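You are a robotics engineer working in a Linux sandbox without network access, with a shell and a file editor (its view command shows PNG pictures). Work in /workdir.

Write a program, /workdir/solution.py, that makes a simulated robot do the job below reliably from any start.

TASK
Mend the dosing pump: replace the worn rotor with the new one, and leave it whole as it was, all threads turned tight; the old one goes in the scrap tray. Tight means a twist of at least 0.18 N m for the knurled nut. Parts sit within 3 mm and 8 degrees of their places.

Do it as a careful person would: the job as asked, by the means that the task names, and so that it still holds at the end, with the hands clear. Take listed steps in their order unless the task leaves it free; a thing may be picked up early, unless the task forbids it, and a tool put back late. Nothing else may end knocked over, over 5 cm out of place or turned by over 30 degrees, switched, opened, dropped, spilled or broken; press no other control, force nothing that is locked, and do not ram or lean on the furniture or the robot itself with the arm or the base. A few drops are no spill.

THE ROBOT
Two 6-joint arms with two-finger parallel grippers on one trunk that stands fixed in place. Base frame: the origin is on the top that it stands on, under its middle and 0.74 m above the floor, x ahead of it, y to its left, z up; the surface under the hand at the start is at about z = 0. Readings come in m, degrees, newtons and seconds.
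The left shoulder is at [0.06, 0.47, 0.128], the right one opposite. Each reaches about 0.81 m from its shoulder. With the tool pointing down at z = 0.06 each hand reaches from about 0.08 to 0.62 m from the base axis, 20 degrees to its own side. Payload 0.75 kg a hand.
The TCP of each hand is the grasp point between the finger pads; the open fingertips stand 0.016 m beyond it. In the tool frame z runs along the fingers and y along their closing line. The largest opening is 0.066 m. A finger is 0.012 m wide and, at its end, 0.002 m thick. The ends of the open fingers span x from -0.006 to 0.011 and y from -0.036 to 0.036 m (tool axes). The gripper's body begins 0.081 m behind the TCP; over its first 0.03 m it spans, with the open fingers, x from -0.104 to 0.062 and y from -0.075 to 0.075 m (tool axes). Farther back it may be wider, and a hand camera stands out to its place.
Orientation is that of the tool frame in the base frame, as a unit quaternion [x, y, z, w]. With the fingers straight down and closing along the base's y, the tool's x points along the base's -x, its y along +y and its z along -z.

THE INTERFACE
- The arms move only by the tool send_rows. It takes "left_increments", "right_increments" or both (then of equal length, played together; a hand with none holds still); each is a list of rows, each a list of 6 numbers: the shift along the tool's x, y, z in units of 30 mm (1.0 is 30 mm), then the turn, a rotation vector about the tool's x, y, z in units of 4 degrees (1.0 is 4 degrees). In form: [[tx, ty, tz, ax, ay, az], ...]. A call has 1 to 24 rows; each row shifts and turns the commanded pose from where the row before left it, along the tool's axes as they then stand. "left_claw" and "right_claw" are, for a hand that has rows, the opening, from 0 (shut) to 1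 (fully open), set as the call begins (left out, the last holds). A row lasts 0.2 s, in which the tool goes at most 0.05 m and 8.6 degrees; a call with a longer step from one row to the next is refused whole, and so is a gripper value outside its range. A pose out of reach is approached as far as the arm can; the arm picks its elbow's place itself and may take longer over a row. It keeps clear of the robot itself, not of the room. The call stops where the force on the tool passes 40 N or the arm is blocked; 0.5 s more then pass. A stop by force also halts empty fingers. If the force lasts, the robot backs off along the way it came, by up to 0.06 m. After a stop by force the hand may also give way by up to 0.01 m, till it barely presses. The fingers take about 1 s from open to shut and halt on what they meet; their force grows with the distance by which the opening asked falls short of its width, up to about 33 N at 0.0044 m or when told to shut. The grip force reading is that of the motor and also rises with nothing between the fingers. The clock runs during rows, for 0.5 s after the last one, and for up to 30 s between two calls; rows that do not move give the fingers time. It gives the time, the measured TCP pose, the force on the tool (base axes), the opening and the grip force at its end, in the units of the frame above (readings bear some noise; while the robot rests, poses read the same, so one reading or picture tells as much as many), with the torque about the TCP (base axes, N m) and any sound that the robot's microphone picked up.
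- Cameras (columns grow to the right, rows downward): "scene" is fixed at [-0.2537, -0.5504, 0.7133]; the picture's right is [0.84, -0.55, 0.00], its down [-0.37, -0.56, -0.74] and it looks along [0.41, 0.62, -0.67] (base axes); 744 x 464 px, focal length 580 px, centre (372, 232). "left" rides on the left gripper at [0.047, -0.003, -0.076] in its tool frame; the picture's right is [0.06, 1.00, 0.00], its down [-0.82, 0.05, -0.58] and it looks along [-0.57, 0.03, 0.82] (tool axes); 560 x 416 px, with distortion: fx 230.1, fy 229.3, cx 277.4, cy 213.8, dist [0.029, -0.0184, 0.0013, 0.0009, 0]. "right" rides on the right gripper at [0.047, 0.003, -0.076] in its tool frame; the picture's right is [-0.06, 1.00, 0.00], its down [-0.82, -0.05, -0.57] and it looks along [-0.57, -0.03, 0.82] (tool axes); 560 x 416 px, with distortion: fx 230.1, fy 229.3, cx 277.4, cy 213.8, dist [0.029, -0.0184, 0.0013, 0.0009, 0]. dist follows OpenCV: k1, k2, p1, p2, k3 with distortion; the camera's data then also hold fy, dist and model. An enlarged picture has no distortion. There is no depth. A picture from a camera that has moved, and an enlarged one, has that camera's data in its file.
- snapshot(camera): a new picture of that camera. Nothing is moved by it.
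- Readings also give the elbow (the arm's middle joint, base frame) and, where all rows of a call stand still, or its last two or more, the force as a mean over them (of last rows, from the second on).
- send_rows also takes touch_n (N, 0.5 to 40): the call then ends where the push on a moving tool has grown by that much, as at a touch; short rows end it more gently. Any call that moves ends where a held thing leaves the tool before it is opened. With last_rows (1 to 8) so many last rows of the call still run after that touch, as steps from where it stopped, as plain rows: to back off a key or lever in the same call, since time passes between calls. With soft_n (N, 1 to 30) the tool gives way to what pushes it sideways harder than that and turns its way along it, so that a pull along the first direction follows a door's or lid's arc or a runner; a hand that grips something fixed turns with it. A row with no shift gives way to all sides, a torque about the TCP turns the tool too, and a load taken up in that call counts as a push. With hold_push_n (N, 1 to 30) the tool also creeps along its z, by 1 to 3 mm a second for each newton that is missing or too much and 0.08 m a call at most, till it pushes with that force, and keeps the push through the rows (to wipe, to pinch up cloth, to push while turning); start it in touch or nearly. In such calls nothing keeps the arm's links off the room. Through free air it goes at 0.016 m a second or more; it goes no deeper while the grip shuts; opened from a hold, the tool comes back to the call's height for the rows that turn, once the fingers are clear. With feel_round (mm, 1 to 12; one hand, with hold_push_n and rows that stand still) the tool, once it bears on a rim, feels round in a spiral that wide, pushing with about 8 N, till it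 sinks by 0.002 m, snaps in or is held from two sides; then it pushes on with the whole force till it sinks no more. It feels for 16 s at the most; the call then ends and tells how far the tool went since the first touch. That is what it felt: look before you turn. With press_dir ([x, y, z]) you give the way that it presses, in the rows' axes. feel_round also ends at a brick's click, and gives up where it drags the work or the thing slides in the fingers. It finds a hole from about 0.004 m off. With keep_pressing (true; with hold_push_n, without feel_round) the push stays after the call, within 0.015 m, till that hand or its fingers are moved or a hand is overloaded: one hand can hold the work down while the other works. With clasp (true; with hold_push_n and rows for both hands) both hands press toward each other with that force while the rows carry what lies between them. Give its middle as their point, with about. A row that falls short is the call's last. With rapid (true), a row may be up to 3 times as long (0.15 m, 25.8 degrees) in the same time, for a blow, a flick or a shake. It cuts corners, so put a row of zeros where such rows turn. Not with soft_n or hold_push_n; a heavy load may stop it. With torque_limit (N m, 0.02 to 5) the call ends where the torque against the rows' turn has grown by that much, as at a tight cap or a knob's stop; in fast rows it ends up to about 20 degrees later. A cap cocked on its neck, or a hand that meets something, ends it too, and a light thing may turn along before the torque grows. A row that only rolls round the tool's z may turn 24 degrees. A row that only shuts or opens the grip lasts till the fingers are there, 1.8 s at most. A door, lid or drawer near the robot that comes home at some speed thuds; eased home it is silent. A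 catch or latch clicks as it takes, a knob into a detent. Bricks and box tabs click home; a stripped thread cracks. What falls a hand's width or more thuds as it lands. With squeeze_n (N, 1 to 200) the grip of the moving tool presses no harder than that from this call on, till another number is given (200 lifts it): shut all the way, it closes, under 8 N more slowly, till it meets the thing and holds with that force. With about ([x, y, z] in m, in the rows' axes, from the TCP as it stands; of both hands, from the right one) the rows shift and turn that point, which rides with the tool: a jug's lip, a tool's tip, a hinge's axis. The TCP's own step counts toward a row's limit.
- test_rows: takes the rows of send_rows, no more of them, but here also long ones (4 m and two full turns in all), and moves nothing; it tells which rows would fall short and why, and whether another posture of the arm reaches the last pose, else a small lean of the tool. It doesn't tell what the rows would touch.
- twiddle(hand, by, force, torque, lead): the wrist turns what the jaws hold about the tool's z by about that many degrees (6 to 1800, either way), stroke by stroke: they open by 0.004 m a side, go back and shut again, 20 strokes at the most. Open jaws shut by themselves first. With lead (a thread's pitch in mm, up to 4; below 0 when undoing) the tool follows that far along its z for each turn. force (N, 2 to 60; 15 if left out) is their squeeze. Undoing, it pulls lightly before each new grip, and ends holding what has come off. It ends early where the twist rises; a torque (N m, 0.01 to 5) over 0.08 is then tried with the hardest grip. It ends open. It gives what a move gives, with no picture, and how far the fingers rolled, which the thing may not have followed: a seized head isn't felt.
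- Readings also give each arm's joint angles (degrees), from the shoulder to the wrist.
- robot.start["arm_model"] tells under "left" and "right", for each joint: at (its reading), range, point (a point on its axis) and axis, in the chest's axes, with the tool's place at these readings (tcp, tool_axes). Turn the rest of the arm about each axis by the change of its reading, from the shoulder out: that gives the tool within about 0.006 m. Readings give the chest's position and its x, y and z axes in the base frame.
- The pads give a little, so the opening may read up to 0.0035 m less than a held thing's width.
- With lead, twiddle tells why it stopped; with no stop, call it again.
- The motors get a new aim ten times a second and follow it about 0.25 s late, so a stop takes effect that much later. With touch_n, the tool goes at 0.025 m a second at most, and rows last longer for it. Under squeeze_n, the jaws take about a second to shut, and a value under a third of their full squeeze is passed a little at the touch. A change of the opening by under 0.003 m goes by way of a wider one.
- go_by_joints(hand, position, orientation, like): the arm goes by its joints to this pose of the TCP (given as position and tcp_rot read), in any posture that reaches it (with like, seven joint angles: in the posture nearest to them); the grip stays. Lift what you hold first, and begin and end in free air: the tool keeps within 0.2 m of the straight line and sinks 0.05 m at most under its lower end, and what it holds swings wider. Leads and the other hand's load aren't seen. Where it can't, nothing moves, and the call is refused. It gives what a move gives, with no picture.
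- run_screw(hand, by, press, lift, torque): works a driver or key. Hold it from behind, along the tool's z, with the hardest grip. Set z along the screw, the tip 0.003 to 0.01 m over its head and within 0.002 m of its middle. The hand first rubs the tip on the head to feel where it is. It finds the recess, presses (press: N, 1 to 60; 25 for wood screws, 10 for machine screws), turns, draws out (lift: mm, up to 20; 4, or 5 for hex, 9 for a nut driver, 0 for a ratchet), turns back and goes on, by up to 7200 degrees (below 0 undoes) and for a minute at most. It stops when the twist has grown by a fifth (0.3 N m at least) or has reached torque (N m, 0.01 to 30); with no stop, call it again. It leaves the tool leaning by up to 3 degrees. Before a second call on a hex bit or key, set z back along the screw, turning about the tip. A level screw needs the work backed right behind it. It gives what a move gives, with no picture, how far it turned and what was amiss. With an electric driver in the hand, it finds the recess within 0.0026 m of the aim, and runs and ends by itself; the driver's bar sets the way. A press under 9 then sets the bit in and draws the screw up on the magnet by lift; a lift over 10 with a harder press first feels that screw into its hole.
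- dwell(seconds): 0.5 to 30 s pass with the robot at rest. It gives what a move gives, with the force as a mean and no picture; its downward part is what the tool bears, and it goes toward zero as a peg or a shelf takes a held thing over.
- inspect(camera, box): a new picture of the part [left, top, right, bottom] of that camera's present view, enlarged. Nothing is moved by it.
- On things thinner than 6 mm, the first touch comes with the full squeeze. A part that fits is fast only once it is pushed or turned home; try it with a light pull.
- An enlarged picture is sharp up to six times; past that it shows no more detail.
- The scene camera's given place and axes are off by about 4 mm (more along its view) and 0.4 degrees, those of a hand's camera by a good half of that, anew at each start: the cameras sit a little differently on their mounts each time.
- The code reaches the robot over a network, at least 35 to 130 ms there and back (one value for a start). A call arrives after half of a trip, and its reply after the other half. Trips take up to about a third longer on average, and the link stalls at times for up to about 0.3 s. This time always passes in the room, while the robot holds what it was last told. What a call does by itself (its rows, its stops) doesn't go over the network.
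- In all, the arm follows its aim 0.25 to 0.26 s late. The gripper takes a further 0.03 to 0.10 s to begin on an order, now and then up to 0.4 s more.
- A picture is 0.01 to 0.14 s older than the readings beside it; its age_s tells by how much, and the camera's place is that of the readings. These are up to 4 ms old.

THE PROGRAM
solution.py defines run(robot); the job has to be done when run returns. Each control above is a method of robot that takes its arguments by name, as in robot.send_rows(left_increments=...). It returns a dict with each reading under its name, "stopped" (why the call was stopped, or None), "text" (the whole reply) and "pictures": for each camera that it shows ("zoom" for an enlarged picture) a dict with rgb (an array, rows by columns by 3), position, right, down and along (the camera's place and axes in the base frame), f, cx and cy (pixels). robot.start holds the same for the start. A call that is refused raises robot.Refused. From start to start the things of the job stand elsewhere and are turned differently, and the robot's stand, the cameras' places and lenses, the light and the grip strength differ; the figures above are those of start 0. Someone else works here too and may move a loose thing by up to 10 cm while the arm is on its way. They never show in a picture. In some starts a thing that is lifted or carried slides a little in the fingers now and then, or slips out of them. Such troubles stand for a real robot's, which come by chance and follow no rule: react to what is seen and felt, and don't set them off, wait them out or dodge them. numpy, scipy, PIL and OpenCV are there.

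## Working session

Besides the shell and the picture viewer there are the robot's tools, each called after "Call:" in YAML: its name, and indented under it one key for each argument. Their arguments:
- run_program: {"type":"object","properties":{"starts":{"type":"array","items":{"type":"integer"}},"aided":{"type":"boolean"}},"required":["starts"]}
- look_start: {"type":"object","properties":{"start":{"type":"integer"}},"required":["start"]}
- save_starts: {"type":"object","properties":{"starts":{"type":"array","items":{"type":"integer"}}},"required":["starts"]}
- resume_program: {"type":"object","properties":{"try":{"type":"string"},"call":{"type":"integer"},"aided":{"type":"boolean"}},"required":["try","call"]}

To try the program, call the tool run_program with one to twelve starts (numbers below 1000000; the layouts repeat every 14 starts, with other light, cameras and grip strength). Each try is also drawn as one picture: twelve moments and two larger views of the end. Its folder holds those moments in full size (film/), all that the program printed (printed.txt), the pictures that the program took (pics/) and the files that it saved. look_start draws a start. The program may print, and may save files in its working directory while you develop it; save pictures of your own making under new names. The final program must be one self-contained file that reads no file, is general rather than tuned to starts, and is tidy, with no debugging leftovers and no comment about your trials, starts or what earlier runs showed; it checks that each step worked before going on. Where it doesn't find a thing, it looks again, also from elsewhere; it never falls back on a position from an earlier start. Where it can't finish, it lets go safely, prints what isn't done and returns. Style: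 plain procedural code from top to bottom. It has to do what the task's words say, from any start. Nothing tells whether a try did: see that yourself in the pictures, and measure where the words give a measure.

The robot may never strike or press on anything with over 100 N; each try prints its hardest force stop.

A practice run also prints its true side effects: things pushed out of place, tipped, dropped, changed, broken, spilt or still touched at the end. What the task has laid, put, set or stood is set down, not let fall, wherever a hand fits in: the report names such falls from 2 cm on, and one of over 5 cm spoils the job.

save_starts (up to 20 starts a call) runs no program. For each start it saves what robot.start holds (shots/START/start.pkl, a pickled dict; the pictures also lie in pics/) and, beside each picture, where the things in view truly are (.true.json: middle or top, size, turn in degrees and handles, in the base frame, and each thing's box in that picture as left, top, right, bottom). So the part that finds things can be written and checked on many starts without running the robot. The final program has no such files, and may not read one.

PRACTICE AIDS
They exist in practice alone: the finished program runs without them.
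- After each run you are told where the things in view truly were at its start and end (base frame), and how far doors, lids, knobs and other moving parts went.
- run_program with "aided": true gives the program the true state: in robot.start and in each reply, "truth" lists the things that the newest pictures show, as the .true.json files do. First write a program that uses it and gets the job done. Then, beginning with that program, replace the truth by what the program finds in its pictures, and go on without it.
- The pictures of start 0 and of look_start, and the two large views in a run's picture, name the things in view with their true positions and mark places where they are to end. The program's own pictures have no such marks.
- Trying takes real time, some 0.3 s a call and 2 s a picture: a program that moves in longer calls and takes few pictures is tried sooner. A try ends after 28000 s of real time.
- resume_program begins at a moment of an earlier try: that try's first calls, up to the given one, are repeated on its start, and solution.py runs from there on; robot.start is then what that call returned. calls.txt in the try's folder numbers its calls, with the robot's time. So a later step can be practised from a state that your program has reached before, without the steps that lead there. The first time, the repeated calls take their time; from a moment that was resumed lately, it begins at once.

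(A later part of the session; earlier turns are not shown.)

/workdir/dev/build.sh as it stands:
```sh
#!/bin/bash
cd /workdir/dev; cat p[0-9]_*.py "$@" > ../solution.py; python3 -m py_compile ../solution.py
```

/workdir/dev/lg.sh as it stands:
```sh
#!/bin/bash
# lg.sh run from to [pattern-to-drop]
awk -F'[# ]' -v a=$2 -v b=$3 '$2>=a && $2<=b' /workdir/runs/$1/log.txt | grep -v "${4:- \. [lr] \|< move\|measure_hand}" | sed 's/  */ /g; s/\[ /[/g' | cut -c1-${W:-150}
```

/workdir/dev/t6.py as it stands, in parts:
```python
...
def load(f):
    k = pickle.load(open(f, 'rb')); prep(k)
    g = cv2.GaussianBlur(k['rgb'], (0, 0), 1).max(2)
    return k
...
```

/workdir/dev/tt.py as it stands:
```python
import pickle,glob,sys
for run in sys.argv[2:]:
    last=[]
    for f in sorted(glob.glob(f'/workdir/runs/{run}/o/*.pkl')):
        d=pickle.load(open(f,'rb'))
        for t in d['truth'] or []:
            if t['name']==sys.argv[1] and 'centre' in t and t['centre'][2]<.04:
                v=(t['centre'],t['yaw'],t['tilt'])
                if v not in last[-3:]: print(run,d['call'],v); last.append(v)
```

View /workdir/runs/035_start168/film.png

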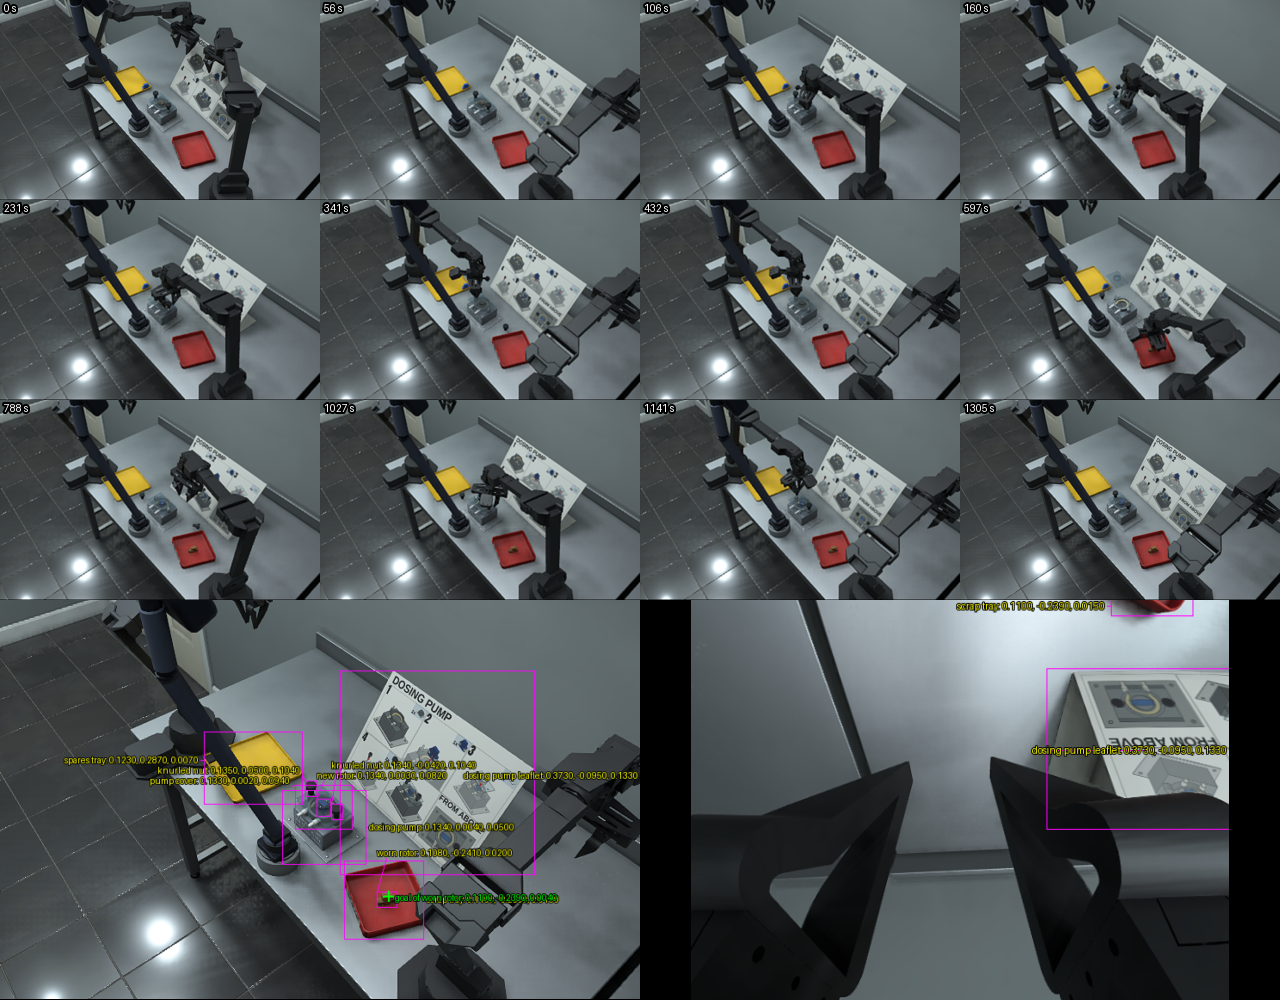

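```bash
cd /workdir/dev; ./build.sh; python3 - <<'E'
import ast,re
s=open('/workdir/solution.py').read(); t=ast.parse(s)
names=[n.name for n in t.body if isinstance(n,(ast.FunctionDef,ast.ClassDef))]
for n in t.body:
    if isinstance(n,ast.Assign):
        for x in ast.walk(n.targets[0]):
            if isinstance(x,ast.Name): names.append(x.id)
loads=[x.id for x in ast.walk(t) if isinstance(x,ast.Name) and isinstance(x.ctx,ast.Load)]
print('unused',[n for n in names if n not in loads]); print('dups',[n for n in set(names) if names.count(n)>1])
for f in ast.walk(t):
    if isinstance(f,ast.FunctionDef):
        st={x.id for x in ast.walk(f) if isinstance(x,ast.Name) and isinstance(x.ctx,ast.Store)}|{a.arg for a in f.args.args}
        ld={x.id for x in ast.walk(f) if isinstance(x,ast.Name) and isinstance(x.ctx,ast.Load)}
        if st-ld-{'_'}: print(f.name,'unused',st-ld-{'_'})
        if st&set(names): print(f.name,'shadows',st&set(names))
attrs={x.attr for x in ast.walk(t) if isinstance(x,ast.Attribute) and isinstance(x.ctx,ast.Load)}
kw={k.arg for x in ast.walk(t) if isinstance(x,ast.Call) and getattr(x.func,'id','')=='Record' for k in x.keywords}
print('unused fields',kw-attrs-{None})
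L=s.split('\n'); print(len(L),sum(len(l)>120 for l in L),max(map(len,L)))
print([f.name for f in t.body if isinstance(f,ast.FunctionDef) and not ast.get_docstring(f)])
E
python3 -m pyflakes /workdir/solution.py 2>&1 | head
```

```text
unused []
dups []
prism shadows {'plan'}
pose_of shadows {'thing'}
set_pose shadows {'thing'}
corners_of shadows {'thing'}
nearest_edges shadows {'line'}
tint_map shadows {'thing'}
contrast shadows {'thing'}
has_tint shadows {'thing'}
likely_places shadows {'thing'}
choose_parking shadows {'outward'}
look shadows {'thing'}
fit_near shadows {'thing'}
find shadows {'thing'}
find_again shadows {'thing'}
survey shadows {'thing'}
on_nut unused {'hand'}
on_nut shadows {'above'}
go_to_nut shadows {'run'}
persist shadows {'thing'}
run shadows {'thing'}
unused fields set()
1530 24 136
['untwist', 'at', 'tipped', 'from_axes', 'apply', 'yaw_of', 'tilt_of', 'levelled', 'prism', 'grid', 'planes_of', 'placed', 'pump_model', 'rotor_model', 'nut_model', 'cover_model', 'tray_model', 'leaflet_model', 'dark', 'bright', 'bluish', 'knob_probes', 'list_things', 'pose_of', 'set_pose', 'corners_of', 'known', 'pixels', 'sample', 'slide', 'merit', 'camera_pose', 'let_go', 'rows_between', 'fixed_solids', 'bulk_of', 'obstacles', 'raised', 'measure_at_pump', 'nearest_hand', 'in_tray', 'seated', 'survey', 'in_the_way', 'release', 'check_seated', 'on_nut', 'see_height', 'unscrew', 'set_aside', 'scrap', 'fasten', 'run']
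python3.13: No module named pyflakes
```

```bash
cd /workdir; python3 dev/tt.py 'knurled nut' 035_start168 033_start146 026_start17 026_start11 034_start155| cut -c1-100; python3 dev/tt.py 'new rotor' 035_start169 035_start181 025_start13 025_start10 025_start9| cut -c1-100; for r in runs/02[56]_* runs/03[35]_*; do n=$(python3 dev/tt.py 'pump cover' $(basename $r) | wc -l); [ $n -gt 3 ] && echo $r $n; done
```

```text
035_start168 103 ([0.163, -0.135, 0.016], -159.0, 0)
035_start168 185 ([0.127, 0.148, 0.016], -145.0, 0)
035_start168 330 ([0.209, -0.155, 0.013], -148.0, 90)
035_start168 356 ([0.216, -0.14, 0.039], 104.0, 73)
035_start168 362 ([0.214, -0.142, 0.011], 106.0, 73)
035_start168 367 ([0.127, 0.148, 0.016], -145.0, 0)
035_start168 394 ([0.23, -0.176, 0.016], 145.0, 0)
033_start146 100 ([0.245, -0.174, 0.016], -151.0, 0)
033_start146 177 ([0.247, -0.083, 0.016], -144.0, 0)
033_start146 339 ([0.254, -0.243, 0.016], -173.0, 180)
033_start146 491 ([0.243, -0.078, 0.038], 31.0, 89)
033_start146 499 ([0.237, -0.077, 0.011], 83.0, 73)
033_start146 536 ([0.248, -0.182, 0.016], -115.0, 0)
026_start17 112 ([0.075, 0.137, 0.016], 50.0, 0)
026_start17 201 ([0.13, -0.116, 0.016], 23.0, 0)
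026_start17 306 ([0.035, -0.119, 0.013], 95.0, 90)
026_start17 480 ([0.099, -0.12, 0.016], 177.0, 0)
026_start11 99 ([0.247, -0.093, 0.016], 129.0, 0)
026_start11 191 ([0.25, 0.12, 0.016], -71.0, 0)
026_start11 332 ([0.255, -0.057, 0.011], 154.0, 73)
026_start11 338 ([0.254, -0.057, 0.011], 153.0, 73)
034_start155 104 ([0.19, -0.003, 0.016], -102.0, 0)
034_start155 192 ([0.218, 0.318, 0.02], -17.0, 0)
034_start155 479 ([0.289, 0.338, 0.023], -118.0, 128)
034_start155 485 ([0.306, 0.341, 0.02], -134.0, 180)
034_start155 505 ([0.356, 0.229, 0.038], -31.0, 90)
034_start155 506 ([0.357, 0.229, 0.038], -30.0, 90)
034_start155 512 ([0.351, 0.223, 0.013], -30.0, 90)
034_start155 541 ([0.218, 0.317, 0.017], -90.0, 90)
034_start155 560 ([0.319, 0.227, 0.038], -107.0, 1)
034_start155 561 ([0.318, 0.227, 0.038], -107.0, 1)
034_start155 570 ([0.319, 0.226, 0.016], -107.0, 0)
034_start155 595 ([0.181, -0.02, 0.035], 43.0, 1)
034_start155 605 ([0.18, -0.018, 0.016], 43.0, 0)
035_start169 3 ([0.063, 0.103, 0.016], -84.0, 0)
035_start169 305 ([0.066, 0.17, 0.016], -81.0, 0)
035_start181 3 ([0.084, 0.215, 0.02], -177.0, 0)
035_start181 240 ([0.084, 0.275, 0.02], 162.0, 0)
035_start181 247 ([0.085, 0.288, 0.02], 160.0, 0)
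025_start13 3 ([0.084, 0.215, 0.02], -177.0, 0)
025_start13 261 ([0.093, 0.266, 0.02], -130.0, 0)
025_start10 4 ([0.038, -0.274, 0.02], 145.0, 0)
025_start9 4 ([0.067, 0.208, 0.02], 94.0, 0)
runs/033_start141 10
runs/033_start143 10
runs/033_start148 4
runs/033_start150 9
runs/033_start151 7
```

```bash
cd /workdir; grep -n "STEP" runs/026_start17/log.txt | cut -c1-80; W=150 dev/lg.sh 026_start17 285 308 'measure_hand\|see \|\. [lr] '; python3 - <<'E'
import pickle,glob
for f in sorted(glob.glob('/workdir/runs/026_start17/o/*.pkl')):
    d=pickle.load(open(f,'rb'))
    if 230<d['call']<310: print(d['call'],[t['centre'] for t in d['truth'] or [] if t['name']=='knurled nut' and 'centre' in t])
E
```

```text
1:#0 0s  STEP 0 survey  real 0
45:#26 59s  STEP 1 set_aside nut real 322
228:#112 291s  STEP 2 set_aside nut real 836
418:#201 510s  STEP 3 set_aside cover real 1333
485:#232 570s  STEP 4 scrap worn rotor real 1438
552:#262 627s  STEP 5 mount new rotor real 1539
636:#301 694s  STEP 6 mount cover real 1670
702:#332 745s  STEP 7 fasten nut real 1774
915:#434 959s  STEP 8 fasten nut real 2177
1228:#582 1252s  STEP 9 finish  real 2657
#285 676s < move [158.3 23.2 116.8 y74.5 t0.9] for [158.3 23.8 121.2 y74.8 t0.6] part [158.3 23.2 83.6 y74.7 t0.3]
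#287 676s < check_grasp grasp [-0.1 -0.1 -1. -0. -0.7 -0.1]
#288 682s < move [158.7 23.4 111.6 y74.7 t1.3] for [158.3 23.9 115.6 y74.8 t0.7] part [158.8 23.2 78.6 y74.8 t0.6]
#289 682s < move [158.2 24.2 111.5 y75.1 t1.0] for [158.3 23.9 115.6 y74.8 t0.7] part [158.4 24.1 78.5 y75.2 t0.3]
#290 683s < move [157.5 23.6 114.1 y74.7 t1.1] for [158.3 23.9 115.6 y74.8 t0.7] part [157.6 23.5 81.1 y74.8 t0.4]
#291 684s < move [158.7 24.6 116.1 y74.7 t0.6] for [158.3 23.9 115.6 y74.8 t0.7] part [158.9 24.7 83.1 y74.8 t0.1]
#291 684s < settle miss [-0.8 -0.1 -0.6 0. -0.1 0.1]
#292 686s < move [158.3 24.2 112.0 y74.7 t0.3] for [158.3 23.9 109.6 y74.8 t0.7] part [158.4 24.6 79.0 y74.8 t0.4]
#293 686s < move [158.8 23.6 111.8 y74.8 t0.3] for [158.3 23.9 111.5 y74.8 t0.7] part [158.9 24.0 78.8 y74.9 t0.4]
#294 687s < move [158.7 23.6 111.5 y74.8 t0.8] for [158.3 23.9 111.3 y74.8 t0.7] part [158.8 23.7 78.5 y74.9 t0.1]
#295 688s < move [158.8 23.5 109.6 y74.7 t1.0] for [158.3 23.9 111.0 y74.8 t0.7] part [158.9 23.5 76.6 y74.8 t0.2]
#296 690s < move [158.2 24.4 99.5 y74.7 t1.0] for [158.3 23.9 98.6 y74.8 t0.7] part [158.3 24.3 66.5 y74.8 t0.3]
#297 690s < check_grasp grasp [-0. -0.1 -1.1 0.1 -0.8 -0.2]
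#299 694s < move [157.3 21.8 117.1 y74.7 t1.5] for [158.1 24.6 123.3 y74.7 t0.9]
#299 694s > check_seated right new rotor
#301 694s STEP 6 mount cover real 1670
#301 694s > mount cover 100
#301 694s > bring cover ([158.4 23.9 84.0 y74.9 t0.0])
#301 694s > take cover None
#301 694s > calibrate right
#302 698s > travel right [58.7 -267.3 81.5 y13.0 t0.0]
#303 702s < move [60.5 -263.8 85.2 y13.1 t1.8] for [58.7 -267.3 81.5 y13.0 t0.0]
#304 703s < move [59.1 -268.7 81.3 y13.3 t0.1] for [58.7 -267.3 81.5 y13.0 t0.0]
#307 706s < move [56.2 -264.9 49.4 y13.3 t0.6] for [56.7 -263.8 49.4 y13.1 t0.0]
#308 706s < move [56.7 -262.7 51.8 y12.7 t0.9] for [56.7 -263.8 49.4 y13.1 t0.0]
232 [[0.13, -0.116, 0.016], [0.075, 0.137, 0.016]]
238 [[0.13, -0.116, 0.016], [0.075, 0.137, 0.016]]
241 [[0.13, -0.116, 0.016], [0.075, 0.137, 0.016]]
245 [[0.13, -0.116, 0.016], [0.075, 0.137, 0.016]]
249 [[0.13, -0.116, 0.016], [0.075, 0.137, 0.016]]
253 [[0.13, -0.116, 0.016], [0.075, 0.137, 0.016]]
256 [[0.13, -0.116, 0.016], [0.075, 0.137, 0.016]]
262 [[0.13, -0.116, 0.016], [0.075, 0.137, 0.016]]
269 [[0.13, -0.116, 0.016], [0.075, 0.137, 0.016]]
270 [[0.13, -0.116, 0.016], [0.075, 0.137, 0.016]]
273 [[0.13, -0.116, 0.016], [0.075, 0.137, 0.016]]
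276 [[0.13, -0.116, 0.016], [0.075, 0.137, 0.016]]
280 [[0.13, -0.116, 0.016], [0.075, 0.137, 0.016]]
284 [[0.13, -0.116, 0.016], [0.075, 0.137, 0.016]]
286 [[0.13, -0.116, 0.016], [0.075, 0.137, 0.016]]
287 [[0.13, -0.116, 0.016], [0.075, 0.137, 0.016]]
297 [[0.13, -0.116, 0.016], [0.075, 0.137, 0.016]]
300 [[0.13, -0.116, 0.016], [0.075, 0.137, 0.016]]
301 [[0.13, -0.116, 0.016], [0.075, 0.137, 0.016]]
306 [[0.035, -0.119, 0.013], [0.075, 0.137, 0.016]]
```

```bash
cd /workdir/dev; mkdir -p old3; cp p[0-9]_*.py old3/; grep -n '.\{121,\}' p[0-9]_*.py; grep -n "on_nut\|[ =\[]thing(" p[0-9]_*.py dbg.py mock.py | cut -c1-110
```

```text
p1_geom.py:130:    body = [block(52.15 + r, 42.15 + r, [z], r) for r, z in ((3.75, 4), (3.75, 62), (3.25, 63.9), (1.9, 65.3), (0.2, 65.8))]
p1_geom.py:224:        (side * (half_x + by), share * half_y, z), (share * half_x, side * (half_y + by), z))])) for by in (-inset, outset)]
p1_geom.py:255:    return Record(name=name, shape=shape, tint=tint, probes=probes, step=step, symmetry=symmetry, turns=sorted(turns, key=abs),
p1_geom.py:266:    cell.scrap = thing('scrap tray', tray_model(74.5, 29), like(210, 72, 68), box_probes(75, 75, 15, 14, 18), 8, 90, near)
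p1_geom.py:267:    cell.spares = thing('spares tray', tray_model(99.5, 13), like(235, 195, 62), box_probes(100, 100, 7, 12, 14), 8, 90, near)
p1_geom.py:268:    rotor = dict(shape=rotor_model(), probes=box_probes(16, 6, 18, 4, 14), step=4, symmetry=180, turns=(-14, -7, 0, 7, 14),
p1_geom.py:277:    grips = [upright_grip(28, 0, 40, 25), *leaning_grips(26, (35, 55, 75), 42, 25), *leaning_grips(8, (125, 140, 180), 38, 13),
p2_vision.py:62:    return points[shown], along[:, ::-1] * [-1, 1] / norm(along, axis=1, keepdims=True), shown.sum() / max(bare.sum(), 1)
p2_vision.py:138:    pic = Record(**{**vars(pic), 'hiders': [planes for planes in pic.hiders if hidden([planes], pic.pose[:3, 3], space).any()]})
p2_vision.py:144:            starts = slide(pic, shape, [varied(pic, shape, best.pose, c) for c in changes], grid(5 * step, 0.7 * step), 2)
p2_vision.py:175:    inner, outer = (tint[(mask > 0) & np.isfinite(tint)] for mask in (within, cv2.dilate(within, np.ones((width, width))) - within))
p2_vision.py:199:        agreement, pose = max((best_shift(pic, thing.shape, pose @ at(yaw=k * turn), grid(2.5 * thing.step, thing.step / 3))
p3_arm.py:82:        turns = np.array([way - bearing(hand, hand.tool), (yaw_of(pose) - way + 180) % 360 - 180]) * np.sign(hand.axes[[0, 5], 2])
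p3_arm.py:143:    count = int(max(norm(goal[:3, 3] - origin) / step, np.degrees(turn) / 5.5, np.degrees(np.abs(end - start).max()) / 7)) + 1
p4_find.py:70:        found = search(pic, pump.shape, [pump.pose @ at(yaw=nudged * k) for k in (0, -1, 1)], 7 + 2 * nudged, own + pump_doubt, 2)
p4_find.py:117:    for x, y, yaw in ((0, 0.2, 0), (0, -0.2, 0), (0, 0.6, 0), (0, -0.6, 0), (0.3, 0.4, -45), (0.3, -0.4, 45), (-0.3, 0, 0)):
p4_find.py:143:        guesses = [place @ at(yaw=yaw) @ rest @ at(yaw=spin) for yaw in range(0, 360, 10) for spin in (0, 10, 20)[:1 + 2 * thing.round]]
p4_find.py:144:        finds.append(search(pic, thing.shape, guesses, 2 * reach, spread(10, 2, 5 if tilt < 180 else 1, 8, rest), keep=8))
p4_find.py:163:        finds = [fit_near(cell, hand, thing, place, 3 * thing.step) for place in likely_places(pic, tint, thing, middle, reach)]
p4_find.py:247:    """Look for a lost thing: at its seat if it was lost there, round the place where it was, then all over the bench."""
p4_find.py:272:    for thing, needed in ((cell.leaflet, False), (cell.pump, True), (cell.spares, False), (cell.scrap, True), (cell.new, True)):
p5_handle.py:60:    """Poses with room for the part at this tilt, in the spares tray or on the bench between the known things, the best first."""
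p5_handle.py:112:    pose = sight(hand, part, reach, spread(reach / 3, 1 + reach / 7, 6 if lies else 0.5, reach / 2 + 4 * lies, part.pose))
p5_handle.py:326:            turns -= max(stroke(hand, nut, last - wrist_angle(hand), FULL_SQUEEZE if nut.pose[2, 3] < NUT_SEAT + 0.3 else 10), 0.1)
p1_geom.py:248:def thing(name, shape, tint, probes, step, symmetry, turns, enough=0.45, grips=(), seat=None, o
p1_geom.py:262:    cell.pump = thing('pump', pump_model(), dark, knob_probes(NUT_SEAT + 26, -STUD_X, STUD_X), 
p1_geom.py:265:    cell.leaflet = thing('leaflet', leaflet_model(), bright, box_probes(210, 152, 0, 12, 14, fa
p1_geom.py:266:    cell.scrap = thing('scrap tray', tray_model(74.5, 29), like(210, 72, 68), box_probes(75, 75
p1_geom.py:267:    cell.spares = thing('spares tray', tray_model(99.5, 13), like(235, 195, 62), box_probes(100
p1_geom.py:272:    cell.new = thing('new rotor', tint=like(70, 115, 205), **rotor)
p1_geom.py:273:    cell.worn = thing('worn rotor', tint=like(150, 115, 80), on=cell.pump, **rotor)
p1_geom.py:274:    cell.cover = thing('cover', cover_model(), bluish, box_probes(57, 38, 3, 6, 6), 4, 360, nea
p1_geom.py:279:    cell.nuts = [thing('nut', nut_model(), dark, knob_probes(26, 0), 4, 30, range(-15, 15, 4), 
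p5_handle.py:263:def on_nut(hand, nut, yaw, above=0):
p5_handle.py:274:        if clearance(solids, on_nut(hand, nut, middle - angle), STROKE_OPENING, 1) > 10:
p5_handle.py:286:        travel(hand, on_nut(hand, nut, middle - first, 40))
p5_handle.py:288:    settle(hand, on_nut(hand, nut, yaw_of(hand.pose), 22), 1.2)
p5_handle.py:289:    if move(hand, on_nut(hand, nut, yaw_of(hand.pose)), step=5):
p5_handle.py:299:    settle(hand, on_nut(hand, nut, yaw_of(hand.pose)))
```

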